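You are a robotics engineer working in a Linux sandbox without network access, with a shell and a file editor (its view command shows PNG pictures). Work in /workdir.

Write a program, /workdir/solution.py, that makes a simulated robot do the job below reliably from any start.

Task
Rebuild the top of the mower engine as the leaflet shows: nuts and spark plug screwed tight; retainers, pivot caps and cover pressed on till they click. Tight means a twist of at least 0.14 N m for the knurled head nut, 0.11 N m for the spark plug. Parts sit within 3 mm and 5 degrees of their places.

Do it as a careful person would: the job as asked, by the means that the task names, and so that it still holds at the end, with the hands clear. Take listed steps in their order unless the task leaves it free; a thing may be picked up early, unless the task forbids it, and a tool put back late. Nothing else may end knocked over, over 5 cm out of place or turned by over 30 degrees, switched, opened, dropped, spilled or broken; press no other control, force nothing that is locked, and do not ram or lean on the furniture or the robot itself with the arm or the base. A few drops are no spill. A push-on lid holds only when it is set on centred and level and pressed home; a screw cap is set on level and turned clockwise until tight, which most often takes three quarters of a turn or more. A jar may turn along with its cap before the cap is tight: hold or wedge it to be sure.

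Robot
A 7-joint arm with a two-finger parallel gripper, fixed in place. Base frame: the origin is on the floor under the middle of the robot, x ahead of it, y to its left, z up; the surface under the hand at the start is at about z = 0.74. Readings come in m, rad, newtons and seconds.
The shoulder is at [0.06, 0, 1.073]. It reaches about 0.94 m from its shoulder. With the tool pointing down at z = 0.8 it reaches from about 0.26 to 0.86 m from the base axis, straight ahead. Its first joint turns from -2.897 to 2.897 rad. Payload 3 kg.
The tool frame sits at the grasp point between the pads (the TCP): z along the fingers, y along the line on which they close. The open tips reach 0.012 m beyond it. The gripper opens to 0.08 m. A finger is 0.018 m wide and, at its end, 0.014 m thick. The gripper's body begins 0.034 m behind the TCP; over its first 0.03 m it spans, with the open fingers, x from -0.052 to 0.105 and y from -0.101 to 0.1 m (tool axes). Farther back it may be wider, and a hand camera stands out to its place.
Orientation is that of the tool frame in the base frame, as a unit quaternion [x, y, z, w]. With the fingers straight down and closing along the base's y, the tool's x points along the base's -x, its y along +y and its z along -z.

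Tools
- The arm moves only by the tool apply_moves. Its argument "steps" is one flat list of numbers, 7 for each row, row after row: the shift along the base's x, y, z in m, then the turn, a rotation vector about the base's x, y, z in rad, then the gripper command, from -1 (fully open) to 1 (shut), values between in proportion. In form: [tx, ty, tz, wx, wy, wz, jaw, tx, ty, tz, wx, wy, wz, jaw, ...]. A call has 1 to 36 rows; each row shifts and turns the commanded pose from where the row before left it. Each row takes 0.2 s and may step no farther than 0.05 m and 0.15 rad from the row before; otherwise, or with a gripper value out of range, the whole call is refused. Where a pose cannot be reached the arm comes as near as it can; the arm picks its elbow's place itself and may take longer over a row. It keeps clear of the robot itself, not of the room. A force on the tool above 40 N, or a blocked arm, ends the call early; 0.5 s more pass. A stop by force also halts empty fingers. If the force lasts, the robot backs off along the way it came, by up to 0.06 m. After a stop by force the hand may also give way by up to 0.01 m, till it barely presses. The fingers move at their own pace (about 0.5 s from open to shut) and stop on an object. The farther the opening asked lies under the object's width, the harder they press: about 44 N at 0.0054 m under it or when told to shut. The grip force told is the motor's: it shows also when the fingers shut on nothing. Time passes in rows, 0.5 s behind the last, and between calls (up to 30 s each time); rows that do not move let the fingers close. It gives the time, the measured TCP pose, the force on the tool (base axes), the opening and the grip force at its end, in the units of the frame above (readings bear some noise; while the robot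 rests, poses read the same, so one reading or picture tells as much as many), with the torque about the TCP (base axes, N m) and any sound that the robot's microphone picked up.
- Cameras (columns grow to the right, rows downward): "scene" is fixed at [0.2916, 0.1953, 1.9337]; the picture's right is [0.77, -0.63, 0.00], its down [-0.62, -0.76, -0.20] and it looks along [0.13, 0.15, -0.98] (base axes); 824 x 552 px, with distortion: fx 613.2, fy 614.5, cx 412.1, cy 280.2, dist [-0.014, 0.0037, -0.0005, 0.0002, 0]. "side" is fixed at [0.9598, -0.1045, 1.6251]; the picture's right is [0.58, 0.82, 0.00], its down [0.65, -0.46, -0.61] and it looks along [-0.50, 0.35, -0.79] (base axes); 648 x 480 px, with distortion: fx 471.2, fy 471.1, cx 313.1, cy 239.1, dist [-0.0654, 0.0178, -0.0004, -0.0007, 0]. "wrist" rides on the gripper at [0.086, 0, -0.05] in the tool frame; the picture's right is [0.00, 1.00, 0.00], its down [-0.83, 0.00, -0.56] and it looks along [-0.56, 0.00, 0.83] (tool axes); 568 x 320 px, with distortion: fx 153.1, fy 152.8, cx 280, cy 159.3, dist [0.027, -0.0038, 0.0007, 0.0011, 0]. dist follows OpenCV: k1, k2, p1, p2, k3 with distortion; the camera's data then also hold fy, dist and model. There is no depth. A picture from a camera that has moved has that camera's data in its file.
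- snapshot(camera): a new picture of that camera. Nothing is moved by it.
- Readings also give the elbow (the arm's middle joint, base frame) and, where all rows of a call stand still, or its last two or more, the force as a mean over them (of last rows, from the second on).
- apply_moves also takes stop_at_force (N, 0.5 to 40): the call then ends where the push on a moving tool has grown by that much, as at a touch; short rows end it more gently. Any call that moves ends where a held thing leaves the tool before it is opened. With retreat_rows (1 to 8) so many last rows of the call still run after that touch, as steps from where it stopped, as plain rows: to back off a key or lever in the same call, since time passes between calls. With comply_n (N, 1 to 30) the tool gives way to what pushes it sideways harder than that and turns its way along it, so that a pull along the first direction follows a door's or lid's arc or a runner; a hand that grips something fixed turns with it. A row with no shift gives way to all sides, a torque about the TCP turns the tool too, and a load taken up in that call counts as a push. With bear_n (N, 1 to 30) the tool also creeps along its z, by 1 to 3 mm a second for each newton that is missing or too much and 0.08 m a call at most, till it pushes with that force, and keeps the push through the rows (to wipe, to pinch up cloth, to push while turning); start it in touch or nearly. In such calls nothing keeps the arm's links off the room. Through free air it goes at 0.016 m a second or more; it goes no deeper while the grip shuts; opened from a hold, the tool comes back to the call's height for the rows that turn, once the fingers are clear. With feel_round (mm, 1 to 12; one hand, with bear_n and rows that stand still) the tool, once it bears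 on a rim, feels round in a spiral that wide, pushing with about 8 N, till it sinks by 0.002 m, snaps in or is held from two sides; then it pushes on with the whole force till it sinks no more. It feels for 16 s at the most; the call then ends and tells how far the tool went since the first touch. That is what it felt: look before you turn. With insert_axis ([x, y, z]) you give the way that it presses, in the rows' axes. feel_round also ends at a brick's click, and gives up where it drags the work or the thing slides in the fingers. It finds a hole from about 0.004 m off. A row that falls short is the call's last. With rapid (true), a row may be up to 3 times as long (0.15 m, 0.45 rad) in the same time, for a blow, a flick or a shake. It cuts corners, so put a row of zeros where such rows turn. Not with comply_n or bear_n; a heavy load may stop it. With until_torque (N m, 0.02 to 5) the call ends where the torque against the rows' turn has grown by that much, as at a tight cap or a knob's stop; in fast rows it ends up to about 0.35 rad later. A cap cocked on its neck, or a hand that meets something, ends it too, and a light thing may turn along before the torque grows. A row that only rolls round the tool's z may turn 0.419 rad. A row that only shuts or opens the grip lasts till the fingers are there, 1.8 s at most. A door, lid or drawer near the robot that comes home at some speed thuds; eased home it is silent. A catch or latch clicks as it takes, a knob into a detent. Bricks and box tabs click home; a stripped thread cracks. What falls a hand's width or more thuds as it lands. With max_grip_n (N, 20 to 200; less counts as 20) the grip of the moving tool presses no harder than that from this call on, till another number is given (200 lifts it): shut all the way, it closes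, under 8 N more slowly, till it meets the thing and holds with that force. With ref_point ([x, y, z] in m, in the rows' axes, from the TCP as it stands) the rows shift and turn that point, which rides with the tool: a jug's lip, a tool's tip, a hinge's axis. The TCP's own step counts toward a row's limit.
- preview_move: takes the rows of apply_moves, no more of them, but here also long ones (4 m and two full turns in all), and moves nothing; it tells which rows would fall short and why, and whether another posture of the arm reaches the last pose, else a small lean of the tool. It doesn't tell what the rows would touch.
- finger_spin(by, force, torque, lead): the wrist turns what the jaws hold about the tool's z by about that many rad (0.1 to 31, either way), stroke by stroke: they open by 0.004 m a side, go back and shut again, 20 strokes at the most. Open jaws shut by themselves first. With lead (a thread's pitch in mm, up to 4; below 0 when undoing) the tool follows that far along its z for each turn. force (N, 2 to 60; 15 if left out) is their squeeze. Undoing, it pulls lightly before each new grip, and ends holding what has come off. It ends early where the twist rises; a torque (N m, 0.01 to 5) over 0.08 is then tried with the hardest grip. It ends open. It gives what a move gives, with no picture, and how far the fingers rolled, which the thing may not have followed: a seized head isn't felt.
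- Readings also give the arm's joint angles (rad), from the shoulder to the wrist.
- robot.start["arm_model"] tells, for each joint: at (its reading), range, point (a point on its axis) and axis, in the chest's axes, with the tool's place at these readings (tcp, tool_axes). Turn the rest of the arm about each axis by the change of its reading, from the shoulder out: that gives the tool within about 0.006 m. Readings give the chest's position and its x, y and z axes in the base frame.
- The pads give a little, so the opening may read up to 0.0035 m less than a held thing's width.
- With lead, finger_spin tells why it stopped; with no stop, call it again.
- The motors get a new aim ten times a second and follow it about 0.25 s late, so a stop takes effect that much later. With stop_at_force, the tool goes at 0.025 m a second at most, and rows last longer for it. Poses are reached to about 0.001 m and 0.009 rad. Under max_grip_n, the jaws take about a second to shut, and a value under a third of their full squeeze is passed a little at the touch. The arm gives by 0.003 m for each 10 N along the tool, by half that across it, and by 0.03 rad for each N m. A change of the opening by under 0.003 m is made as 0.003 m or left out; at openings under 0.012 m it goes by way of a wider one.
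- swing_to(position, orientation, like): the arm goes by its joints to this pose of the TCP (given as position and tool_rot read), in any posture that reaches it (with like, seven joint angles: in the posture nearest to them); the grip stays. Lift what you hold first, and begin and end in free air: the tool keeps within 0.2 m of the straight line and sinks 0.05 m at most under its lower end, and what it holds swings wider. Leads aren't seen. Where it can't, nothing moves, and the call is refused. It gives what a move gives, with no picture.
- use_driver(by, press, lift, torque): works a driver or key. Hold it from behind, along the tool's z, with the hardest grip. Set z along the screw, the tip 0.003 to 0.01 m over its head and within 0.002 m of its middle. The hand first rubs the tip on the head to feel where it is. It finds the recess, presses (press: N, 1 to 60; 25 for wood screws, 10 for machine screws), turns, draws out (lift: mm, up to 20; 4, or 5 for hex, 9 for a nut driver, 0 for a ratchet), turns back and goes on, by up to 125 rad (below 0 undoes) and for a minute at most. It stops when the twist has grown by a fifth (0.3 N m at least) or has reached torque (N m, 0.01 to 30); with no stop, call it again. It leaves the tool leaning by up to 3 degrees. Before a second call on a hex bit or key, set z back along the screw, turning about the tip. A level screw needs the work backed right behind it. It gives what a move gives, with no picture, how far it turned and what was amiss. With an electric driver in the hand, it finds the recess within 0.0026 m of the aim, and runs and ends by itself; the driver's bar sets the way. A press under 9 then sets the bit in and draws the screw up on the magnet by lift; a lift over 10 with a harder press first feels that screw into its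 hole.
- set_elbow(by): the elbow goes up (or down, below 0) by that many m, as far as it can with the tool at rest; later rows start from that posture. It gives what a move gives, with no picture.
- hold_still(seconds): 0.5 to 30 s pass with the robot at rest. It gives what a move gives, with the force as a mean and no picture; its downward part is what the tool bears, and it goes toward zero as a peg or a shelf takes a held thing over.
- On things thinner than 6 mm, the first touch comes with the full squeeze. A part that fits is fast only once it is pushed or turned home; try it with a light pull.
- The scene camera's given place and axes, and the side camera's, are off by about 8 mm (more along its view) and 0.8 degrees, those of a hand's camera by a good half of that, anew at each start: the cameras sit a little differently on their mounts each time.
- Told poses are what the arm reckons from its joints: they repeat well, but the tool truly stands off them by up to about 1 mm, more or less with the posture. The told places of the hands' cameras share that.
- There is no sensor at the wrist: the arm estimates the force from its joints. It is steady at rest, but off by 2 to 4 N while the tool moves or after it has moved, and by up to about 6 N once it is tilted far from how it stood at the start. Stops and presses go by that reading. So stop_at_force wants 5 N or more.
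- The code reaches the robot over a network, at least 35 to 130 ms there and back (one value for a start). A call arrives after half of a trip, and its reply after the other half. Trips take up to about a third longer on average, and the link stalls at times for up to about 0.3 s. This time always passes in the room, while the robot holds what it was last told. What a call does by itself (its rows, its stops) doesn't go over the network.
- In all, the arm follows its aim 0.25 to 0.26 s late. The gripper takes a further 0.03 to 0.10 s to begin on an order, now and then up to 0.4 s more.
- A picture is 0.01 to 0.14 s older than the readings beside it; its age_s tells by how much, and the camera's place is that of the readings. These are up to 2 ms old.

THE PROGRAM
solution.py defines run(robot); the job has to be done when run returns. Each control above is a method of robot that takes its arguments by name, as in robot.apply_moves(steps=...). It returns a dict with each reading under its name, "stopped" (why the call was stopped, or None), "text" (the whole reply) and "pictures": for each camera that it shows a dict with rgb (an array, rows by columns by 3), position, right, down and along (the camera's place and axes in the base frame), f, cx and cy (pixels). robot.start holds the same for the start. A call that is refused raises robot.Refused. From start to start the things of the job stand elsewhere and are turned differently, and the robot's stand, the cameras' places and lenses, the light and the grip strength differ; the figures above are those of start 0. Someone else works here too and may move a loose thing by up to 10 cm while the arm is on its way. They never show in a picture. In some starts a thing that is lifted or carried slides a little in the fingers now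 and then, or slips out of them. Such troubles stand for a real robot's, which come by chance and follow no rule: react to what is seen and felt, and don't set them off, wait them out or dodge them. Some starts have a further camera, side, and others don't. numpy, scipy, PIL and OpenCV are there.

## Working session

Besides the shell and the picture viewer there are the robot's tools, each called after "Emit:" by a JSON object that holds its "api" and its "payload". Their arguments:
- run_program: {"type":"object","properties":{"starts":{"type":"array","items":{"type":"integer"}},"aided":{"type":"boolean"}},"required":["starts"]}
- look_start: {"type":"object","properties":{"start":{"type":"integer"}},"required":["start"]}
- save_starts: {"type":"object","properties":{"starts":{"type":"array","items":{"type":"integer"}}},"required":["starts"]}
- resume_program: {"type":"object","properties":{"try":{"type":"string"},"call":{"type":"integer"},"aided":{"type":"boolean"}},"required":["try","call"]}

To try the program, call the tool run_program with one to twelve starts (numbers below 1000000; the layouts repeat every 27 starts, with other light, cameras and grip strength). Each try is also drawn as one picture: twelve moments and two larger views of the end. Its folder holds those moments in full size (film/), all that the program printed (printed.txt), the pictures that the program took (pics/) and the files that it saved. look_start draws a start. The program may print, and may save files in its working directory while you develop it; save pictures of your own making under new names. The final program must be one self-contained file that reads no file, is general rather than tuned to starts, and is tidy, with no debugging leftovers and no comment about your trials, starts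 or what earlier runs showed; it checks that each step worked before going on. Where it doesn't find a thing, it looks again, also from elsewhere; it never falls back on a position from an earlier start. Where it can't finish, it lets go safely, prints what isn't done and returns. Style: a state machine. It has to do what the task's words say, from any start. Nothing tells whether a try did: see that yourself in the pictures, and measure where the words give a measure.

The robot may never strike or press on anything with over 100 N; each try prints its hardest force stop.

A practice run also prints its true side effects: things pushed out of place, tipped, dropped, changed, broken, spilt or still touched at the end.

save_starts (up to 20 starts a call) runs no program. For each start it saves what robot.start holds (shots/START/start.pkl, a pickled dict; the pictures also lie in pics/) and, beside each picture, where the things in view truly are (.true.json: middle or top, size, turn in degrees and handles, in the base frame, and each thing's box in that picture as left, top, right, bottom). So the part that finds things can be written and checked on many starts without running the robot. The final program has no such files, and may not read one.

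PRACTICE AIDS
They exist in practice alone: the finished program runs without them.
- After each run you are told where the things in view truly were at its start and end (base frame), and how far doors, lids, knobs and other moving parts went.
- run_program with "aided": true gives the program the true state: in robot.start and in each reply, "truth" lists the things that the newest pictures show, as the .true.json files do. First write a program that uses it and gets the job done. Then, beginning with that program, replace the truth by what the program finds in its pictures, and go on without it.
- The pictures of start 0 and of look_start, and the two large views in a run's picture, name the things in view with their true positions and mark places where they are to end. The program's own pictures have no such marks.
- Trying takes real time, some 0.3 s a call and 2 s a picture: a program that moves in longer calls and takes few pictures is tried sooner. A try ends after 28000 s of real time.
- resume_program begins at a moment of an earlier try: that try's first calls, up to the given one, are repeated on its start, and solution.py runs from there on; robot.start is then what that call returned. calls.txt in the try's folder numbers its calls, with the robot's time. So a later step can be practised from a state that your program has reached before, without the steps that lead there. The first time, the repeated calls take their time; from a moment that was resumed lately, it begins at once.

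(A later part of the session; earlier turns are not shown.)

```bash
cd /workdir; wc -l src/*; ls runs | tail -8; cat dev/n.sh; cat dev/trailer.py
```

```text
   115 src/a_base.py
   153 src/b_kin.py
   160 src/c_view.py
   186 src/d_fit.py
   148 src/e_parts.py
   136 src/f_find.py
   134 src/g_arm.py
   209 src/h_plan.py
   316 src/i_bench.py
   226 src/ik_gasket.py
   341 src/j_skills.py
   167 src/k_job.py
  2291 total
049_start0
049_start3
049_start5
049_start6
050_start0
050_start3
050_start5
050_start6
#!/bin/bash
# notes of a run from a call on:  n.sh RUN [from] [to]
d=$(ls -d /workdir/runs/$1* | tail -1)
awk -v a=${2:-0} -v b=${3:-99999} '{n=substr($1,2)+0} n>=a&&n<=b' $d/notes.txt | grep -v "== CHECK\|== FASTEN\|== PREPARE\|slow cpu\|== MOUNT" | sed 's/ cpu=.*//; s/; the commanded pose.*//' | cut -c1-${W:-190}


# ---- development only
import sys as _sys
_sys.path.insert(0, '/workdir/dev')
import devkit as _dk
_dk.G = globals()
note, checkpoint, run = _dk.note, _dk.checkpoint, _dk.run
```

```bash
cd /workdir; cat src/k_job.py
```

```text
# ------------------------------------------------------------------------------------------------
# The job
# ------------------------------------------------------------------------------------------------

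class State(Enum):
    LOCATE = auto()     # find the block and calibrate the camera
    SURVEY = auto()     # find the loose parts
    PREPARE = auto()    # move parts that are in the way now or would be out of reach later
    FETCH = auto()      # take the part for the next step
    MOUNT = auto()      # put it in its place
    FASTEN = auto()     # screw it tight
    CHECK = auto()      # look whether it sits as it should
    RECOVER = auto()    # get clear after a step that did not work
    FINISH = auto()     # let go, get clear and tell what is not done
    DONE = auto()


class Job(Fitter):
    PATIENCE = 5        # troubles that are borne within one step

    def __init__(self, robot):
        super().__init__(robot)
        self.steps = list(STEPS)
        self.troubles = 0
        self.state = State.LOCATE

    def run(self):
        while self.state is not State.DONE:
            checkpoint(self)
            try:
                self.state = getattr(self, "on_" + self.state.name.lower())()
            except Trouble as trouble:
                print(f"Trouble: {trouble}.")
                self.troubles += 1
                self.state = State.RECOVER if self.troubles <= self.PATIENCE else State.FINISH

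    def on_locate(self):
        self.locate_block()
        return State.SURVEY

    def on_survey(self):
        self.survey()
        return State.PREPARE

    def on_prepare(self):
        if self.steps[0].kind is GASKET:
            self.make_room_for_gasket()
        elif self.steps[0].kind is HEAD:
            self.return_stand()
            self.kept_free = []
            self.clear_corners()
        return State.FETCH

    def on_fetch(self):
        step = self.steps[0]
        parts = [thing for thing in self.loose if thing.kind is step.kind]
        if not parts:
            raise Trouble(f"no {step.kind.name} is in sight")
        if step.kind is GASKET:
            self.take_gasket(parts[0])
            return State.MOUNT
        for part in parts:
            if self.pick(part, mounting_grasps(step.kind), self.usable(step)):
                return State.MOUNT
        self.relocate(parts[0])
        return State.FETCH

    def on_mount(self):
        self.mount(self.steps[0])
        return State.FASTEN

    def on_fasten(self):
        self.fasten(self.steps[0])
        return State.CHECK

    def on_check(self):
        self.inspect(self.steps[0])
        self.steps.pop(0)
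        self.troubles = 0
        return State.PREPARE if self.steps else State.FINISH

    def on_recover(self):
        step, self.care = self.steps[0], 6.0
        self.get_clear()
        if self.deck is None:
            return State.LOCATE
        if self.load:
            if self.load.kind is step.kind and self.troubles % 3 and self.usable(step)(self.grasp):
                return State.MOUNT
            self.set_aside()
        if len(self.mounted) + len(self.steps) > len(STEPS):
            return State.FASTEN
        return State.PREPARE if self.table and self.troubles % 2 else State.SURVEY

    def on_finish(self):
        if self.steps:
            print("Not done: " + ", ".join(step.kind.name for step in self.steps) + ".")
        else:
            self.rise()
            print("The engine's top is rebuilt.")
        return State.DONE

    def make_room_for_gasket(self):
        """Clears what would be in the way of the scoop, and brings the stand within reach."""
        (gasket,), (stand,) = self.all_of(GASKET), self.all_of(STAND)
        self.slants = [slant for slant in SLANTS if self.plan_mount(STEPS[0], scooped(slant), 1.5)]
        way, hold, slant = self.plan_scoop(stand)
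        self.kept_free = self.scoop_room(stand, way, hold, slant)
        for thing in [thing for thing in self.loose if thing is not gasket and self.in_the_way(thing.solids)]:
            self.relocate(thing)
        if way:
            if not self.measure_gasket(gasket, stand):
                raise Trouble("the gasket has been moved")
            way[0] = stand.pose
            self.stand_moves.append((way, hold))
            self.slide_stand(way, hold)
            gasket.pose = stand.pose.moved(y=20)

    def clear_corners(self):
        """Moves the parts that could not be reached any more once the head is on."""
        ahead = [Thing(HEAD, self.deck.raised(HEAD_TOP)), Thing(PLUG, self.deck.moved(0, PLUG_Y, HEAD_TOP - 12))]
        planner = Planner(self.chain, self.level, self.fixed + ahead)
        for thing in [thing for thing in self.loose if thing.kind not in (HEAD, ROD)]:
            if not self.plan_pick(thing, plain_grasps(thing.kind), planner=planner):
                self.relocate(thing)

    def relocate(self, thing, waiting=()):
        """Moves a thing to a place from which it can be mounted, and first what is in its way."""
        note("relocate", thing.kind.name, at=self.deck.local(thing.pose.p))
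        choice = plain_grasps(thing.kind)
        if not self.pick(thing, choice):
            self.search(thing)
            choice += makeshift_grasps(thing.kind)
            for self.care in (6.0, 2.5):
                if self.pick(thing, choice) or (self.clear_way(thing, choice, waiting) and self.pick(thing, choice)):
                    break
            else:
                raise Trouble(f"the {thing.kind.name} cannot be reached")
        self.rise()
        self.care = 6.0
        self.set_aside()

    def clear_way(self, thing, choice, waiting):
        """Moves the loose things that keep the hand from a thing; False if that does not help."""
        others = [other for other in self.loose if other.kind is not ROD and other not in (thing, *waiting)]
        planner = Planner(self.chain, self.level, [one for one in self.things if one not in others], self.care)
        plan = self.plan_pick(thing, choice, planner=planner)
        if plan is None:
            return False
        grasp, spot = plan
        kept_free, care = self.kept_free, self.care
        self.kept_free = kept_free + self.sweep(between(spot.pose, thing.pose @ grasp.tool, 12, 0.1), grasp.opening)
        for other in [other for other in others if self.in_the_way(other.solids)]:
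            self.relocate(other, (thing, *waiting))
        self.kept_free, self.care = kept_free, care
        return True

    def set_aside(self):
        """Puts the load down at a place from which it can be mounted."""
        kind = self.load.kind
        step = next(step for step in self.steps if step.kind is kind)
        holds = list(filter(self.usable(step), mounting_grasps(kind)))
        self.put_down(lambda there: not holds or self.plan_pick(there, holds))


def run(robot):
    Job(robot).run()
```

```bash
cd /workdir; cat src/j_skills.py
```

```text
# ------------------------------------------------------------------------------------------------
# Mounting the parts
# ------------------------------------------------------------------------------------------------

@dataclass(eq=False)
class Step:
    kind: Kind
    place: tuple        # of the part's origin, in the frame of the head or else of the deck
    turns: tuple        # yaws that it may have there; for round parts, the tool's bearings
    lift: float         # how far above its place it is lined up
    opening: float      # of the fingers when they let go
    sweep: float = 0.0  # degrees by which the tool turns it clockwise at one go

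    @property
    def on_head(self):
        return self.kind not in (GASKET, HEAD, NUT)


HEAD_TOP = 35.5
TIGHT = 0.22        # N m: more than nuts and plug need, less than the pads slip at
STEPS = [Step(GASKET, (0, 0, 1.5), (0,), 54, 10), Step(HEAD, (0, 0, HEAD_TOP), (0,), 52, 76),
         Step(NUT, (-48, 33, HEAD_TOP), (218, 38), 34, 24, 98),
         Step(NUT, (48, -33, HEAD_TOP), (220, 190, 250, 160, 280), 34, 24, 165),
         Step(NUT, (48, 33, HEAD_TOP), (240, 60), 34, 24, 98),
         Step(NUT, (-48, -33, HEAD_TOP), (220, 190, 250, 160, 280), 34, 24, 165),
         Step(PLUG, (0, PLUG_Y, -12), (140, 155, 125, 70, 85, 55, 110, 170, 40, 95), 36, 30, 35),
         *[Step(SPRING, (x, 0, 0), (90 - 45 * np.sign(x), 270 - 45 * np.sign(x)), 56, 24) for x in SIDES],
         *[Step(RETAINER, (x, 0, 20), (90 - 45 * np.sign(x), 270 - 45 * np.sign(x)), 36, 24) for x in SIDES],
         *[Step(ROD, (x, ROD_Y, 30.5 - ROD_LENGTH), (90, 270), 150, 12) for x in SIDES],
         *[Step(ROCKER, (x, POST_Y, 30.5), (0, 180), 30, 19) for x in SIDES],
         *[Step(CAP, (x, POST_Y, 34.2), (180, 0), 26, 20) for x in SIDES],
         Step(COVER, (0, 26.8, 0), (0, 180), 64, 80)]


class Fitter(Scooper):
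    """Knows how each kind of part is taken, mounted and checked."""

    def base(self, step):
        if not step.on_head:
            return self.deck
        heads = [thing.pose for thing in self.mounted if thing.kind is HEAD]
        return heads[0] if heads else self.deck.raised(HEAD_TOP)

    def tool_at(self, step, load, yaw):
        """The tool pose that has the load in its place."""
        place, held = self.base(step).moved(*step.place, yaw), load.pose.inverse()
        if step.kind.round or step.kind in (ROD, PLUG):
            place = place.moved(yaw=-bearing(held.R))
        return place @ held

    def plan_mount(self, step, load, gap):
        """(yaw, spot above the place) from which the load can be mounted, or None."""
        planner = self.planner
        near = () if step.kind is PLUG else self.mounted + self.all_of(BLOCK)
        axis = self.base(step)(*step.place)
        tops = {self.tool_at(step, load, yaw * DEG).raised(step.lift): yaw * DEG for yaw in step.turns}

        def suits(top, joints):
            down = top.raised(-step.lift + 4 * (step.kind is PLUG))
            path = [down.spun(-share * step.sweep * DEG, axis) for share in np.linspace(0, 1, 5)]
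            return planner.passes(top, joints, path, step.opening, near) is not None

        spot = planner.first(list(tops), gap, load, suits)
        return spot and (tops[spot.pose], spot)

    def usable(self, step):
        """A test of whether a grasp lets the hand mount the part."""
        known = {}

        def test(grasp):
            load = Thing(step.kind, grasp.held.inverse())
            key = tuple(np.round(self.tool_at(step, load, 0).points(100 * np.eye(3)), 4).flat)
            if key not in known:
                known[key] = self.plan_mount(step, load, grasp.width)
            return known[key]

        return test

    def measure_head(self, view):
        head, = [thing for thing in self.mounted if thing.kind is HEAD]
        hiding = [thing for thing in self.mounted if thing.kind not in (HEAD, GASKET)]
        if self.load:
            hiding.append(Thing(self.load.kind, view.hand @ self.load.pose))
        found = fit([view.without(solids_of(hiding))], head_drawing, head.pose,
                    (0.002, 0.002, 0.0005, 0, 0, 0.03), (4, 3, 2, 1.5))
        note("head", match=found.match, seen=found.seen, at=self.deck.local(found.pose.p), yaw=(found.pose.yaw - self.deck.yaw) / DEG)
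        if found.match > 0.5 and found.seen > 0.3:
            head.pose = Pose(np.r_[found.pose.p[:2], head.pose.p[2]], found.pose.R)
        return found

    def measure_load(self, view):
        """Sees whether the load has slid down between the fingers."""
        load, hand = self.load, view.hand
        pose = hand @ load.pose
        poses = [pose.raised(-slide) for slide in np.arange(-4, 16, 0.7)]
        rows = load.kind.drawing(pose.local(view.camera.p))
        found = fit([view], load.kind.drawing, poses[np.argmax(contrast(view, poses, rows, load.kind.colour))],
                    (0.0003, 0.0003, 0.005, 0, 0, 0), (3, 2, 1.5))
        slide = (pose.p - found.pose.p)[2] / MM
        note("load", load.kind.name, match=found.match, seen=found.seen, slide=slide)
        if found.match > 0.5 and abs(slide) > 2.5:
            load.pose = hand.inverse() @ pose.raised(-slide)

    def line_up(self, step):
        """Brings the load above its place and measures both; returns the tool's pose at the place."""
        plan = self.plan_mount(step, self.load, self.arm.gap)
        if plan is None:
            raise Trouble(f"the {step.kind.name} cannot be brought to its place")
        yaw, spot = plan
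        self.travel(spot)
        view = self.arm.look()
        self.measure_load(view)
        if step.on_head and step.kind is not COVER:
            self.measure_head(view)
        return self.tool_at(step, self.load, yaw)

    def lower(self, goal, careful, newtons=6.0):
        """Lowers the load till it rests, slowly from a height (mm) on; returns how high it rests."""
        arm = self.arm
        arm.settle(goal.raised(self.above(goal)), 15)
        for _ in range(3):
            height = self.above(goal)
            arm.touch(goal.raised(-5), newtons, careful + 8)
            note("lower", above=self.above(goal), off=goal.local(arm.pose.p)[:2], force=arm.force)
            if arm.dropped:
                raise Trouble(f"the {self.load.kind.name} slipped out of the fingers")
            if self.above(goal) < 2.5 or height - self.above(goal) < 1.5:
                break
        return self.above(goal)

    def feel_in(self, goal, newtons, **options):
        """Feels round for the hole or the pin that the load has missed."""
        clicked = self.arm.press(newtons, feel_round=3, **options)
        note("feel", above=self.above(goal), off=goal.local(self.arm.pose.p), clicked=clicked)
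        return clicked

    def is_fast(self):
        """Tries the load with a light pull."""
        arm = self.arm
        start = arm.aim
        before = arm.pose.p[2]
        arm.follow([start.raised(3)], 1)
        risen = (arm.pose.p[2] - before) / MM
        note("pull", risen=risen, force=arm.force)
        arm.follow([start], 1)
        return risen < 1.5

    def leave(self, step, pose=None):
        """Lets go of the mounted load and draws back."""
        thing = self.let_go(step.opening)
        thing.pose = pose or Pose(self.base(step)(*step.place), thing.pose.level().R)
        self.mounted.append(thing)
        self.arm.glide(self.arm.pose.shifted(-self.arm.pose.R[:, 2] * 50 * MM), step=12)
        return thing

    # Parts that are only set in place

    def mount_gasket(self, step):
        arm = self.arm
        goal = self.line_up(step)
        for x, y in [(0, 0)] + [(radius * np.cos(a), radius * np.sin(a)) for radius, count in ((1.2, 6), (2.4, 10))
                                for a in np.arange(count) * 2 * np.pi / count]:
            there = goal.shifted(self.deck.R @ [x, y, 0] * MM)
            arm.settle(there.raised(48), 15)
            if not arm.touch(there.raised(18), 5):
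                break
            note("gasket stop", x=x, y=y, above=self.above(goal))
        else:
            raise Trouble("the gasket does not go over the studs")
        thing = self.let_go(step.opening)
        thing.pose = self.deck.moved(*step.place)
        self.mounted.append(thing)
        arm.glide(arm.aim.shifted(-arm.aim.R[:, 2] * 40 * MM), step=5)

    def mount_head(self, step):
        goal = self.line_up(step)
        if self.lower(goal, 48, 9) > 3:
            self.feel_in(goal, 10)
            self.arm.touch(self.arm.aim.raised(-self.above(goal) - 4), 9)
        if self.above(goal) > 3:
            raise Trouble("the head does not go down over the studs")
        self.leave(step)

    def mount_spring(self, step):
        goal = self.line_up(step)
        if self.lower(goal, 34) > 12:
            raise Trouble("the spring does not go over the valve")
        self.leave(step)

    def mount_rod(self, step):
        goal = self.line_up(step)
        if self.lower(goal, ROD_LENGTH - 30.5 + 8) > 90:
            self.feel_in(goal, 6)
            self.arm.touch(self.arm.aim.raised(-self.above(goal) - 4), 6)
        if self.above(goal) > 55:
            raise Trouble("the push rod does not go into its hole")
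        self.leave(step)

    def mount_rocker(self, step):
        goal = self.line_up(step)
        if self.lower(goal, 20) > 2.5:
            self.feel_in(goal, 6)
        if self.above(goal) > 2.5:
            raise Trouble("the rocker does not go over its post")
        self.leave(step)

    # Parts that click home

    def mount_push_fit(self, step):
        arm, name = self.arm, step.kind.name
        goal = self.line_up(step)
        height = self.lower(goal, {RETAINER: 14, CAP: 17, COVER: 58}[step.kind], 7)
        clicked = arm.snapped
        if height > 3.5:
            clicked |= self.feel_in(goal, 24)
        if self.above(goal) > 3.5:
            raise Trouble(f"the {name} does not go on")
        clicked = clicked or arm.press(24) or arm.press(30)
        note("pressed", above=self.above(goal), clicked=clicked, force=arm.force)
        arm.follow([arm.aim.raised(arm.force[2] / 2.5)], 3)
        arm.aim = arm.pose
        if not clicked and not self.is_fast():
            raise Trouble(f"the {name} does not click home")
        self.leave(step)

    # Parts that are screwed

    def start_thread(self, step, goal):
        """Turns the load clockwise under a light push till its thread has caught."""
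        arm, axis = self.arm, self.base(step)(*step.place)
        for _ in range(3):
            start = arm.aim
            arm.follow([start.raised(-1).spun(-share * step.sweep * DEG, axis) for share in np.linspace(0, 1, 4)])
            arm.follow([arm.aim.raised(1)])
            if self.is_fast():
                return
            arm.follow([start.raised(2).spun(-share * step.sweep * DEG, axis) for share in np.linspace(1, 0, 4)])
            arm.touch(start.raised(-4), 5)
        raise Trouble(f"the {step.kind.name}'s thread does not catch")

    def screw(self, start, sweep, opening, strokes):
        """Turns a part clockwise, hold after hold; True once it has borne TIGHT three times running."""
        arm, stalls = self.arm, 0
        self.come_down_on(start, opening)
        for k in range(strokes):
            arm.grip(arm.SHUT)
            start = arm.centred(start)
            held = arm.gap > 8
            arm.send(arm.rolls(start, -sweep, arm.SHUT), until_torque=TIGHT)
            if not held or arm.gap < 8 or (arm.stopped and not arm.stalled):
                raise Trouble("the fingers lost their hold while screwing")
            start = arm.centred(start)
            gone = wrap(bearing(start.R) - bearing(arm.pose.R) - sweep / 2) + sweep / 2
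            stalls = stalls + 1 if arm.stalled and (gone < 45 * DEG or not stalls) else 0
            if arm.stalled:
                note("stall", k, gone=gone / DEG, gap=arm.gap, twist=arm.twist)
            arm.grip(opening)
            if stalls == 3:
                return True
            if not arm.send(arm.rolls(start.spun(-gone), gone, opening)):
                raise Trouble("the fingers met something while screwing")
            arm.learn()
        return False

    def come_down_on(self, tool, opening):
        """Brings the open fingers round a part on the engine."""
        arm = self.arm
        if np.linalg.norm(arm.pose.p - tool.p) > 16 * MM:
            spot = self.planner.first([tool.raised(55)], opening)
            if spot is None:
                raise Trouble("a part on the engine cannot be reached from above")
            self.travel(spot, opening)
        arm.opening = opening
        arm.settle(tool.raised(max(self.above(tool), 0)))
        if self.above(tool) > 2 and arm.touch(tool, 8, 30):
            raise Trouble("the fingers met something on their way down to the engine")
        arm.settle(tool)

    def mount_nut(self, step):
        goal = self.line_up(step)
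        if not 4 < self.lower(goal, 13, 5) < 15:
            raise Trouble("the nut does not meet its stud")
        self.start_thread(step, goal)
        self.let_go(step.opening)
        self.mounted.append(Thing(NUT, Pose(self.deck(*step.place), turn(UP, bearing(goal.R)))))

    def fasten_nut(self, step, nut):
        start = Pose(nut.pose(z=25), pointing(nut.pose.yaw))
        if not self.screw(start, step.sweep * DEG, step.opening, int(10 * 360 / step.sweep)):
            raise Trouble("the nut does not come tight")
        self.arm.glide(self.arm.aim.raised(50), step=12)

    def mount_plug(self, step):
        arm = self.arm
        goal = self.line_up(step)
        if self.lower(goal, 20, 5) > 8:
            self.feel_in(goal, 8, insert_axis=[0.0, 0.0, -1.0])
        if self.above(goal) > 8:
            raise Trouble("the spark plug does not go into its hole")
        self.start_thread(step, goal)
        self.leave(step)

    def fasten_plug(self, step, plug):
        """Runs the plug down by its insulator and tightens it by its hexagon, between the valves."""
        planner, sweep = self.planner, 80 * DEG
        tops = [Pose(plug.pose(z=106), pointing(self.base(step).yaw + yaw * DEG)) for yaw in (130, 310)]
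        spot = planner.first(tops, 30, suits=lambda top, joints: planner.passes(
            top, joints, [top.raised(-69), top.raised(-69).spun(-sweep)], 30, self.mounted) is not None)
        if spot is None:
            raise Trouble("the spark plug cannot be reached from above")
        self.travel(spot, 22)
        self.measure_head(self.arm.look())
        plug.pose = self.base(step).moved(*step.place)
        self.screw(Pose(plug.pose(z=51), spot.pose.R), sweep, 20, 12)
        if not self.screw(Pose(plug.pose(z=37), spot.pose.R), sweep, 29, 24):
            raise Trouble("the spark plug does not come tight")
        self.arm.glide(self.arm.aim.raised(60), step=12)

    def mount(self, step):
        skills = {GASKET: self.mount_gasket, HEAD: self.mount_head, NUT: self.mount_nut, PLUG: self.mount_plug,
                  SPRING: self.mount_spring, ROD: self.mount_rod, ROCKER: self.mount_rocker}
        skills.get(step.kind, self.mount_push_fit)(step)

    def fasten(self, step):
        skills = {NUT: self.fasten_nut, PLUG: self.fasten_plug}
        if step.kind in skills:
            skills[step.kind](step, self.mounted[-1])

    def inspect(self, step):
        """Looks whether the part that was mounted last sits in its place."""
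        thing = self.mounted[-1]
        if step.kind in (GASKET, HEAD):
            view = self.view_from([self.arm.viewpoint(thing.pose(0, 10), self.deck.yaw + yaw * DEG, 0, 175) for yaw in (90, 60, 120)])
        else:
            view = self.arm.look()
        found = fit([view], step.kind.drawing, thing.pose, FLAT, (4, 3, 2, 1.5))
        note("inspect", step.kind.name, match=found.match, seen=found.seen, at=thing.pose.local(found.pose.p), yaw=wrap(found.pose.yaw - thing.pose.yaw) / DEG, share=colour_share(view, thing))
        if step.kind is HEAD:
            self.measure_head(view)
```

```bash
cd /workdir; cat src/i_bench.py src/ik_gasket.py
```

```text
# ------------------------------------------------------------------------------------------------
# The bench: what stands where, and how the arm gets about, looks, picks up and puts down
# ------------------------------------------------------------------------------------------------

# Places on the table, in the engine's frame, from above which it is looked over.
SURVEYS = ([(0, 170), (190, 130), (380, 20), (220, -100), (-150, -120), (-380, 0), (-200, 110)],
           [(-110, 180), (110, 190), (320, 170), (450, -90), (160, 0), (30, -170), (-170, -10),
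            (-330, -120), (-400, 140)])
ROD_SLOTS = (0, 55)


class Bench:
    def __init__(self, robot):
        self.arm = Arm(robot)
        self.chain = self.arm.chain
        self.level, self.deck, self.table = TABLE_GUESS, None, None
        self.fixed, self.loose, self.mounted = [], [], []
        self.kept_free = []             # (centres, radii) of balls within which nothing is put down
        self.load = self.grasp = None   # the thing in the hand, in the tool's frame, and its grasp
        self.care = 6.0

    @property
    def things(self):
        return self.fixed + self.loose + self.mounted

    @property
    def planner(self):
        return Planner(self.chain, self.level, self.things, self.care)

    def all_of(self, kind):
        return [thing for thing in self.things if thing.kind is kind]

    def above(self, goal):
        """How far (mm) the tool is above a pose."""
        return (self.arm.pose.p[2] - goal.p[2]) / MM

    def sweep(self, path, gap):
        """(centres, radii) of balls that cover the hand and the arm along a path, and some more."""
        balls = hand_balls(gap, 6)
        centres, radii = self.chain.arm_balls(self.chain.solve(path, 0.0)[0])
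        return [(np.array([pose.points(balls[:, :3]) for pose in path]), balls[:, 3] + 4), (centres, radii + 14)]

    def in_the_way(self, solids):
        return any(room(solids, centres, radii).min() < 0 for centres, radii in self.kept_free)

    # Getting about

    def rise(self):
        """Goes up to where the arm can swing freely."""
        arm = self.arm
        spot = self.planner.way_up(arm.pose, arm.joints, arm.gap, self.load)
        if spot is None:
            arm.touch(arm.pose.shifted(-40 * MM * arm.pose.R[:, 2]), 10)
            spot = self.planner.way_up(arm.pose, arm.joints, arm.gap, self.load)
        if spot is None:
            raise Trouble("there is no free way up")
        arm.glide(*spot.way)

    def swing(self, top, joints, splits=2):
        """Swings to a pose above everything; in stages if the robot finds no way at one go."""
        arm = self.arm
        if arm.swing(top, joints):
            return
        note("swing refused", a=arm.joints, b=joints)
        if not splits:
            raise Trouble("the arm finds no way to swing")
        middle = (arm.joints + joints)[None] / 2
        p, R, _, _ = self.chain.forward(middle)
        height = max(p[0, 2], top.p[2], arm.pose.p[2]) + 40 * MM
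        stage = Pose(np.r_[self.chain.shoulder[:2], height] + 0.6 * heading(self.chain.azimuth(p[0])),
                     pointing(bearing(R[0])))
        self.swing(stage, self.chain.solve([stage], 0.0)[0][0], splits - 1)
        self.swing(top, joints, splits - 1)

    def get_clear(self):
        """Takes stock of what the hand holds after a trouble, and backs it out."""
        arm = self.arm
        if self.load and (arm.dropped or arm.gap < self.grasp.width / 3):
            kind, patch = self.load.kind, Thing(self.load.kind, arm.pose @ self.load.pose).patch
            self.loose.append(Thing(kind, Pose.flat(*patch.p[:2], self.level, patch.yaw) @ kind.rest))
            self.load = self.grasp = None
        if not self.load and arm.opening < arm.gap + 4:
            arm.grip(arm.gap + 8)
        back = UP if self.load else -arm.pose.R[:, 2]
        arm.touch(arm.pose.shifted(45 * MM * back), 20, 0)

    def travel(self, spot, opening=None):
        arm, way = self.arm, [spot.pose]
        opening = arm.opening if opening is None else opening
        end = None
        if apart(arm.pose.p, spot.pose.p) < 150:
            end = self.planner.passes(arm.pose, arm.joints, way, max(arm.gap, opening), (), self.load, 10)
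        if end is None or abs(end - spot.joints).max() > 0.25:
            self.rise()
            self.swing(spot.way[-1], spot.top_joints)
            way = spot.way[-2::-1] + way
        arm.opening = opening
        arm.glide(*way)

    def view_from(self, poses):
        """A picture from the first of the tool poses that can be reached, or None."""
        spot = self.planner.first(poses, self.arm.gap, self.load)
        if spot is None:
            return None
        self.travel(spot)
        return self.arm.look()

    def view_of(self, target, distance, pitch=-34, yaws=(0, 180)):
        """A picture of a point from above, or from nearer to the robot if that is out of reach."""
        azimuth = self.chain.azimuth(target)
        return self.view_from([self.arm.viewpoint(target - back * MM * heading(azimuth), azimuth + yaw * DEG,
                                                  pitch * DEG, distance)
                               for back in range(0, 300, 30) for yaw in yaws])

    # Looking

    def locate_block(self):
        """Finds the block, and by its known shape how the camera sits on the hand."""
        arm, deck = self.arm, None
        ahead = self.chain.azimuth(arm.pose.p)
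        for aside in (0, -50, 50, -100, 100):
            target = np.r_[self.chain.shoulder[:2], self.level] + 0.52 * heading(ahead + aside * DEG)
            view = self.view_of(target, 520, -30)
            deck = view and find_deck(view, self.level)
            if deck:
                break
        if not deck:
            raise Trouble("the engine block is not in sight")
        self.fixed = [Thing(BLOCK, deck)]
        azimuth = self.chain.azimuth(deck.p)
        views = [self.view_from([arm.viewpoint(deck(0, 10), azimuth + yaw * DEG, (pitch + more) * DEG, distance)
                                 for more in (0, 10, 20)])
                 for yaw, pitch, distance in ((0, -30, 230), (-90, 0, 190), (180, -10, 190), (90, 0, 190), (0, 0, 165))]
        views = [view for view in views if view]
        deck = self.calibrate(views, deck, FLAT_ANY_HEIGHT)
        tool = Pose(deck(0, 0, 12), pointing(deck.yaw + np.pi))
        spot = self.planner.first([tool.raised(40), tool.spun(np.pi).raised(40)], arm.SHUT)
        if spot is None:
            raise Trouble("the engine block is out of reach")
        self.travel(spot, arm.SHUT)
        arm.settle(spot.pose.raised(-33), 15)
        if not arm.touch(spot.pose.raised(-48), 5):
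            raise Trouble("the fingers did not find the engine block")
        note("deck touch", above=self.above(tool), z=arm.pose.p[2] * 1e3 - 12)
        self.deck = self.calibrate(views, deck.raised(self.above(tool)), FLAT)
        self.level = self.deck(z=-DECK)[2]
        arm.glide(spot.pose)

    def calibrate(self, views, deck, freedom):
        """Fits the deck and the camera's offset on its mount to the views; returns the deck."""
        for reaches in [(11, 8, 6, 4, 3, 2, 1.5)] * 3 + [(2, 1.5)]:
            found = fit(views, deck_drawing, deck, freedom, reaches, calibrate=True)
            deck = found.pose
            for view in views:
                view.mount = found.mount
        note("calibrate", match=found.match, mount=found.mount * 1e3, z=deck.p[2] * 1e3)
        if len(views) < 3 or found.match < 0.7:
            raise Trouble("the engine block could not be measured")
        self.arm.mount, self.fixed = found.mount, [Thing(BLOCK, deck)]
        return deck

    def survey(self):
        """Finds all that is still to be mounted; looks from other places if something is missing."""
        wanted = {kind: kind.count - sum(thing.kind is kind for thing in self.mounted) for kind in LOOSE}
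        wanted = {kind: count for kind, count in wanted.items() if count}
        views = []
        for places in SURVEYS:
            views += [self.view_of(self.deck(x, y, -DECK), 410) for x, y in places]
            views = [view for view in views if view]
            if not self.all_of(LEAFLET):
                self.table = Table(views, self.deck, self.chain.shoulder)
                self.fixed += filter(None, [find_leaflet(self.table, self.deck)])
            self.fixed = [thing for thing in self.fixed if thing.kind is not HOLDER]
            stands = self.all_of(STAND) if GASKET in wanted else []
            known = [thing for thing in self.fixed + self.mounted if thing not in stands]
            found = find_things(views, {HOLDER: 1, **wanted}, known, self.table, self.deck.p, 720)
            self.fixed += [thing for thing in found if thing.kind is HOLDER]
            self.loose = [thing for thing in found if thing.kind is not HOLDER]
            taken = sum(thing.kind is ROD for thing in self.mounted)
            for holder in self.all_of(HOLDER):
                rods = [Thing(ROD, holder.pose.moved(x, 0, 5)) for x in ROD_SLOTS]
                rods.sort(key=lambda rod: -fit(nearest_views(views, rod.pose(z=80), [], 3), ROD.drawing,
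                                               rod.pose, ROUND, (3, 2, 1.5)).match)
                self.loose += rods[:ROD.count - taken]
            if not self.all_of(STAND):
                self.fixed += [Thing(STAND, gasket.pose) for gasket in self.all_of(GASKET)]
            if all(len(self.all_of(kind)) == kind.count for kind in (LEAFLET, ROD, *LOOSE)):
                return

    def view_near(self, thing):
        """A picture from where the hand is, without the other things."""
        others = [other for other in self.loose if other is not thing and other.kind is not ROD]
        return self.arm.look().without(solids_of(others))

    def sight(self, thing):
        """Measures a loose thing from where the hand is; False if it is not where it was."""
        view = self.view_near(thing)
        if thing.kind is ROD:
            found = fit([view], ROD.drawing, thing.pose, (0.002, 0.002, 0, 0.04, 0.04, 0), (8, 6, 4, 3, 2, 1.5))
            found.pose = Pose(found.pose(z=ROD_LENGTH) - ROD_LENGTH * MM * UP, thing.pose.R)
            share = 1.0
        else:
            found = pinpoint([view], thing)
            share = colour_share(view, Thing(thing.kind, found.pose))
        note("sight", thing.kind.name, match=found.match, seen=found.seen, share=share, moved=apart(found.pose.p, thing.pose.p))
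        if found.match < 0.45 or share < 0.35:
            return False
        thing.pose = found.pose
        return True

    def search(self, thing):
        """Looks from higher up for a thing that has been moved."""
        view = self.view_of(thing.patch.p, 290)
        known = [other for other in self.things if other is not thing]
        found = view and find_things([view], {thing.kind: 1}, known, self.table, thing.patch.p, 220)
        if not found:
            raise Trouble(f"the {thing.kind.name} is not where it was")
        thing.pose = found[0].pose

    # Picking up and putting down

    def plan_pick(self, thing, choice, usable=None, planner=None):
        """(grasp, spot above it) for the best of the grasps that can be made and used, or None."""
        planner = planner or self.planner
        for grasp, joints in planner.grasps(thing, choice):
            if usable is None or usable(grasp):
                spot = planner.approach(thing, grasp, joints, Thing(thing.kind, grasp.held.inverse()))
                if spot:
                    return grasp, spot
        return None

    def pick(self, thing, choice, usable=None):
        """Picks the thing up with one of the grasps; False if none of them can be made."""
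        arm, name = self.arm, thing.kind.name
        for _ in range(5):
            plan = self.plan_pick(thing, choice, usable)
            if plan is None:
                return False
            grasp, spot = plan
            planned = thing.pose @ grasp.tool
            self.travel(spot, grasp.opening)
            if not self.sight(thing):
                self.search(thing)
                continue
            tool = thing.pose @ grasp.tool
            spare, _ = self.planner.rate([tool], grasp.opening, (thing,), seed=arm.joints)
            if apart(tool.p, planned.p) < 7 and abs(wrap(bearing(tool.R) - bearing(planned.R))) < 0.2 and spare[0] > -1:
                break
        else:
            raise Trouble(f"the {name} keeps moving")
        back = spot.pose.p - planned.p
        arm.settle(tool.shifted(0.6 * back))
        if arm.touch(tool, 8, 7):
            if self.above(tool) > 3:
                raise Trouble(f"the fingers met something on their way to the {name}")
            tool = tool.raised(self.above(tool) + 1)
        arm.settle(tool)
        miss = (thing.pose @ grasp.tool).local(arm.pose.p) * [1, 0, 1]
        arm.grip(arm.SHUT)
        note("grip", name, gap=arm.gap, force=arm.reply["grip_force"], miss=miss, cost=grasp.cost)
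        if not -3.5 < arm.gap - grasp.width < 3:
            raise Trouble(f"the fingers did not close on the {name} as they should")
        self.loose.remove(thing)
        self.hold(thing.kind, grasp, grasp.held.inverse().shifted(-miss * MM))
        arm.glide(tool.shifted(back), step=15)
        if thing.kind is ROD:
            arm.glide(arm.aim.raised(10))
        return True

    def hold(self, kind, grasp, pose):
        self.load, self.grasp = Thing(kind, pose), grasp

    def let_go(self, opening):
        """Opens the fingers; returns the thing that they held, as it now stands."""
        thing = Thing(self.load.kind, self.arm.pose @ self.load.pose)
        self.load = self.grasp = None
        self.arm.grip(opening)
        return thing

    def free_places(self, kind):
        """Poses on the table with room all round for the kind, the best first."""
        points = self.table.sheet.points[::5, ::5].reshape(-1, 3)
        size, radius = max(kind.half), self.chain.radius(points)
        points = points[(self.table.margin(points) > 45 + size) & (radius > 0.36) & (radius < 0.76)]
        solids = solids_of(self.things)
        low, high = (room(solids, (points + height * MM * UP)[:, None], np.zeros(1), enough)
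                     for height, enough in ((5, size + 55.0), (90, 130.0)))
        merit = (low + high / 2 - 200 * np.maximum(abs(self.chain.radius(points) - 0.56) - 0.1, 0)
                 - 10 * np.linalg.norm(points - self.arm.pose.p, axis=1))
        best = (points[k] for k in np.argsort(-merit) if low[k] > size + 20
                and not self.in_the_way([Solid(Pose(points[k]), *upright(1.5 * size + 10, 0, 2 * size + 15))]))
        for point in itertools.islice(best, 0, 60, 3):
            yield [Pose.flat(*point, self.chain.azimuth(point) + yaw * DEG) @ kind.rest for yaw in range(0, 360, 30)]

    def put_down(self, handy):
        """Sets the load down on the table at a place from which it is handy to take again."""
        arm, kind, held = self.arm, self.load.kind, self.load.pose.inverse()
        grasp = replace(self.grasp, tool=held, held=held)
        for poses in self.free_places(kind):
            planner = self.planner
            spare, joints = planner.rate([pose @ held for pose in poses], grasp.opening, swivel=0.0)
            for k in np.argsort(abs(joints[:, 4:]).sum(1)):
                thing = Thing(kind, poses[k])
                spot = spare[k] >= 0 and handy(thing) and planner.approach(thing, grasp, joints[k], self.load)
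                if spot:
                    self.travel(spot)
                    tool = thing.pose @ held
                    arm.settle(tool.raised(16))
                    arm.touch(tool.raised(-1), 5, 8)
                    self.let_go(grasp.opening)
                    self.loose.append(thing)
                    arm.glide(arm.aim.shifted(spot.pose.p - tool.p), step=15)
                    return thing
        raise Trouble(f"there is no room to put the {kind.name} down")


# ------------------------------------------------------------------------------------------------
# Taking the gasket. It is wider than the jaws and lies on two rails, so it is tipped up with one
# finger, its far edge caught behind the far rail, until it can be pinched by its faces.
# ------------------------------------------------------------------------------------------------

SCOOP = 52 * DEG        # how steeply the fingers point down when they scoop
SLANTS = np.array([0, 15]) * DEG
CLEAR = -34.5           # the shift on its stand at which the gasket can be tipped up
RAIL_GAP = 56.0         # of the fingers when they come at a rail, one of them pushing the gasket


def scooping(stand, lean, slant, gap=80.0):
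    """The tool that has the gasket's near edge on its lower pad when the gasket leans this much.

    slant swings the wrist toward the robot.
    """
    R = (stand.R @ turn([np.sin(lean), 0, np.cos(lean)], slant) @ turn([0, 1, 0], SCOOP - 90 * DEG)
         @ pointing(90 * DEG))
    edge = stand(30 - 119 * np.cos(lean), 10, 119 * np.sin(lean) - 8.3)
    pad = [9 * np.sign(slant) * (1 - (lean / SCOOP) ** 2), -np.sign(R[2, 1]) * gap / 2, 0]
    return Pose(edge - R @ pad * MM, R)


def scoop_path(stand, slant):
    """The way of the open hand down beside the gasket, under its edge and up."""
    path = [scooping(stand, lean * DEG, slant) for lean in (6.7, *range(8, 54, 2))]
    beside = path[0].shifted(stand.R @ [-22, 0, 1.6] * MM)
    return [beside.raised(45), beside] + path


def scooped(slant):
    """The gasket as it comes to lie in the hand."""
    leaning = at(30, 0, -8.3, turn([0, 1, 0], SCOOP)) @ at(-59, 0, 0.75)
    return Thing(GASKET, scooping(at(), SCOOP, slant, 0).inverse() @ leaning)


def slide_path(way, hold):
    """The way of the hand down before the stand, onto a rail's end and on with the stand."""
    before = way[0].moved(y=-28) @ hold
    return [before.raised(50), before] + [pose @ hold for pose in way]


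class Scooper(Bench):
    def __init__(self, robot):
        super().__init__(robot)
        self.slants = SLANTS    # those from which the gasket can be mounted
        self.stand_moves = []   # (way, hold) for each time that the stand has been slid

    def start_of(self, path, gap, planner=None):
        """The Spot from which the hand can run along a path at the gasket's stand, or None."""
        planner = planner or self.planner
        but = self.all_of(GASKET) + self.all_of(STAND)
        return planner.first(path[:1], gap, suits=lambda pose, joints: joints[3] > 0.85 and planner.passes(
            pose, joints, path[1:], gap, but) is not None)

    def plan_scoop(self, stand):
        """(way, hold, slant): how to slide the stand, if at all, so that the scoop can be made."""
        planner = Planner(self.chain, self.level, self.fixed)
        solids = solids_of(thing for thing in self.fixed if thing is not stand)
        for slant in self.slants:
            if self.start_of(scoop_path(stand.pose, slant), 80, planner):
                return [], None, slant
        for slant, angle, pull, aside in itertools.product(self.slants, range(0, 100, 20), (50, 90), (0, 30, -30)):
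            there = stand.pose.moved(aside, -pull)
            way = [stand.pose] + [there.spun(a * DEG, there(0, 10)) for a in range(0, angle + 1, 10)]
            rim = np.array([pose.points(slab(-60, 60, -40, 91, -10, 0, 10)) for pose in way[1:]])
            if room(solids, rim, np.zeros(1)).min() < 8 or not self.start_of(scoop_path(way[-1], slant), 80, planner):
                continue
            for x, pitch in itertools.product((-35, 35), (0, 12)):
                hold = at(x, -38, -11.3, pointing(90 * DEG, pitch * DEG)) @ at(z=-12)
                if self.start_of(slide_path(way, hold), RAIL_GAP, planner):
                    return way, hold, slant
        raise Trouble("the gasket cannot be scooped up")

    def scoop_room(self, stand, way, hold, slant):
        """(centres, radii) of balls that cover what the hand, the arm and the gasket will sweep."""
        sweeps = self.sweep(scoop_path((way or [stand.pose])[-1], slant), 80)
        if way:
            rim = lattice(np.linspace(-55, 55, 5), np.linspace(-45, 85, 6), (-8,), 12)
            sweeps += [(np.array([pose.points(rim[:, :3]) for pose in way]), rim[:, 3]),
                       *self.sweep(slide_path(way, hold), RAIL_GAP)]
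        return sweeps

    def slide_stand(self, way, hold):
        """Takes the stand by the near end of a rail and slides it over the table."""
        arm, (stand,) = self.arm, self.all_of(STAND)
        path = slide_path(way, hold)
        spot = self.start_of(path, RAIL_GAP)
        if spot is None:
            raise Trouble("there is no room to slide the gasket's stand")
        self.travel(spot, RAIL_GAP)
        arm.settle(path[1].raised(16))
        if arm.touch(path[1], 8, 5) or arm.touch(way[0].moved(y=2) @ hold, 10):
            raise Trouble("the fingers met something on their way to the gasket's stand")
        arm.glide(path[2])
        arm.grip(arm.SHUT)
        note("rail", gap=arm.gap)
        if not 6 < arm.gap < 13:
            raise Trouble("the fingers did not close on the stand's rail")
        if not arm.follow(path[3:], 8):
            raise Trouble("the gasket's stand met something")
        stand.pose = way[-1]
        arm.grip(24)
        arm.glide(way[-1].moved(y=-5) @ hold, way[-1].moved(y=-5, z=50) @ hold, step=15)

    def return_stand(self):
        while self.stand_moves:
            way, hold = self.stand_moves.pop()
            self.slide_stand(way[::-1], at(y=10) @ hold)

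    def measure_gasket(self, gasket, stand):
        """Looks how the gasket lies on its stand, and where that stands."""
        azimuth = self.chain.azimuth(stand.pose.p)
        view = self.view_from(
            [Pose(stand.pose(-15, 10, 85), pointing(stand.pose.yaw + 90 * DEG))]
            + [Pose(stand.pose(-15, 10, 95) - back * MM * heading(azimuth), pointing(azimuth)) for back in (0, 30, 60)])
        if view is None:
            raise Trouble("the gasket is out of reach")
        if stand.pose is gasket.pose:
            seen = self.sight(gasket)
            if not seen:
                self.search(gasket)
            stand.pose = gasket.pose
            return seen
        for thing, freedom in ((gasket, FREE), (stand, FLAT)):
            level = Pose.flat(*thing.pose.p[:2], stand.pose.p[2], thing.pose.yaw)
            poses = [level.moved(x, y, 0, yaw * DEG) for x in np.arange(-21, 22, 1.5)
                     for y in np.arange(-12, 13, 2) for yaw in range(-9, 10, 3)]
            rows = thing.kind.drawing(thing.pose.local(view.camera.p))
            found = fit([view], thing.kind.drawing, poses[np.argmax(contrast(view, poses, rows, thing.kind.colour))], freedom)
            note("measure", thing.kind.name, match=found.match, seen=found.seen, at=thing.pose.local(found.pose.p), turn=rotvec(thing.pose.R.T @ found.pose.R) / DEG)
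            if found.match > 0.5:
                thing.pose = found.pose
            elif thing is gasket:
                raise Trouble("the gasket is not where it was")
            view = view.without(gasket.solids)
            view.paint(view.open, gasket.pose.points(ring(0, 0, 0, 31.5)), 1.0)
        return True

    def shift_gasket(self, gasket, stand):
        """Works the gasket along its stand till its far edge is just clear of the far rail."""
        for _ in range(8):
            if self.measure_gasket(gasket, stand):
                left = np.array([CLEAR, 0, 0]) - stand.pose.local(gasket.pose.p) * [1, 1, 0]
                note("offset", left=left, yaw=wrap(gasket.pose.yaw - stand.pose.yaw) / DEG)
                if left[0] > 3:
                    self.push_gasket(gasket, stand, left)
                elif left[0] < -3 or abs(left[1]) > 7:
                    self.drag_gasket(gasket, stand, left)
                else:
                    return
        raise Trouble("the gasket does not slide on its stand")

    def drag_gasket(self, gasket, stand, left):
        """Strokes the gasket with the finger tips; it follows them part of the way."""
        arm, stroke = self.arm, stand.pose.R @ (1.5 * left * min(1, 33 / np.linalg.norm(left))) * MM
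        for yaw in (90, 60, 120, 30, 150, 0, 180):
            end = Pose(stand.pose(-30, 10, 12), pointing(stand.pose.yaw + yaw * DEG))
            start = end.shifted(-stroke)
            spot = self.start_of([start.raised(30), start, end], arm.SHUT)
            if spot:
                break
        else:
            raise Trouble("the gasket is out of reach")
        self.travel(spot, arm.SHUT)
        arm.settle(start.raised(9))
        if not arm.touch(start.raised(-4), 5):
            raise Trouble("the fingers did not find the gasket")
        note("gasket touch", above=self.above(end))
        arm.follow([arm.aim.raised(-0.8), end.raised(self.above(end) - 0.8)], 3)
        gasket.pose = gasket.pose.shifted(0.7 * stroke)
        arm.glide(arm.aim.raised(15))

    def push_gasket(self, gasket, stand, left):
        """Pushes the gasket back by its near edge with the side of a finger."""
        arm = self.arm
        end = Pose(stand.pose(CLEAR - 60 - 14.5, 10 - left[1], -2), pointing(stand.pose.yaw + 90 * DEG))
        start = end.shifted(stand.pose.R @ [-left[0] - 8, 0, 0] * MM)
        spot = self.start_of([start.raised(40), start, end], arm.SHUT)
        if spot is None:
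            raise Trouble("the gasket is out of reach")
        self.travel(spot, arm.SHUT)
        arm.settle(start.raised(8))
        if arm.touch(start, 6):
            end = end.raised(self.above(end) + 0.5)
        arm.glide(end, step=4)
        gasket.pose = gasket.pose.shifted(stand.pose.R @ [left[0], 0, 0] * MM)
        arm.glide(arm.aim.shifted(stand.pose.R @ [-5, 0, 0] * MM), start.raised(40))

    def take_gasket(self, gasket):
        arm, (stand,) = self.arm, self.all_of(STAND)
        self.shift_gasket(gasket, stand)
        middle = stand.pose.moved(0, stand.pose.local(gasket.pose.p)[1])
        for slant in self.slants:
            path = scoop_path(middle, slant)
            spot = self.start_of(path, 80)
            if spot:
                break
        else:
            raise Trouble("there is no room to scoop the gasket up")
        self.travel(spot, 80)
        arm.settle(path[1], 10)
        if arm.touch(path[2], 7) or not arm.send([(pose, 80.0) for pose in path[3:] + path[-1:]]):
            raise Trouble("the finger did not get under the gasket")
        view = arm.look()
        found = max((fit([view], gasket_drawing, middle @ at(x, 0, -8.3, turn([0, 1, 0], lean * DEG)) @ at(-60, 0, 1.5),
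                         FREE, (5, 4, 3, 2, 1.5, 1.5)) for x, lean in ((30, 53), (33, 52), (36, 51), (39, 49), (42, 48), (46, 47))),
                    key=lambda found: found.match)
        seen = arm.pose.inverse() @ found.pose
        note("leaning", slant=slant / DEG, match=found.match, seen=found.seen, edge=seen(-60, 10) / MM, turn=rotvec(middle.R.T @ found.pose.R) / DEG, foot=middle.local(found.pose(60, 10)))
        if found.match < 0.5:
            arm.send([(pose, 80.0) for pose in path[:0:-1]])
            raise Trouble("the gasket did not tip up")
        deeper = np.clip(seen(-60, 10)[2] + 2 * MM, 0, 14 * MM) * np.array([0, 0, 1])
        arm.send([(scooping(middle, SCOOP, slant, gap) @ Pose(deeper), gap) for gap in range(72, 0, -8)])
        arm.grip(arm.SHUT)
        note("pinch", gap=arm.gap)
        if arm.gap < 0.15:
            raise Trouble("the fingers did not close on the gasket")
        straighten = turn(np.cross(seen.R[:, 2], [0, np.sign(seen.R[1, 2]), 0]), 1)
        pose = Pose(seen(-60, 10) * [1, 0, 1] - deeper, straighten @ seen.R).moved(60, -10, 0.75)
        self.loose.remove(gasket)
        self.hold(GASKET, Grasp(pose.inverse(), pose.inverse(), 1.5, 10), pose)
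        arm.glide(arm.aim.raised(40), step=10)
```

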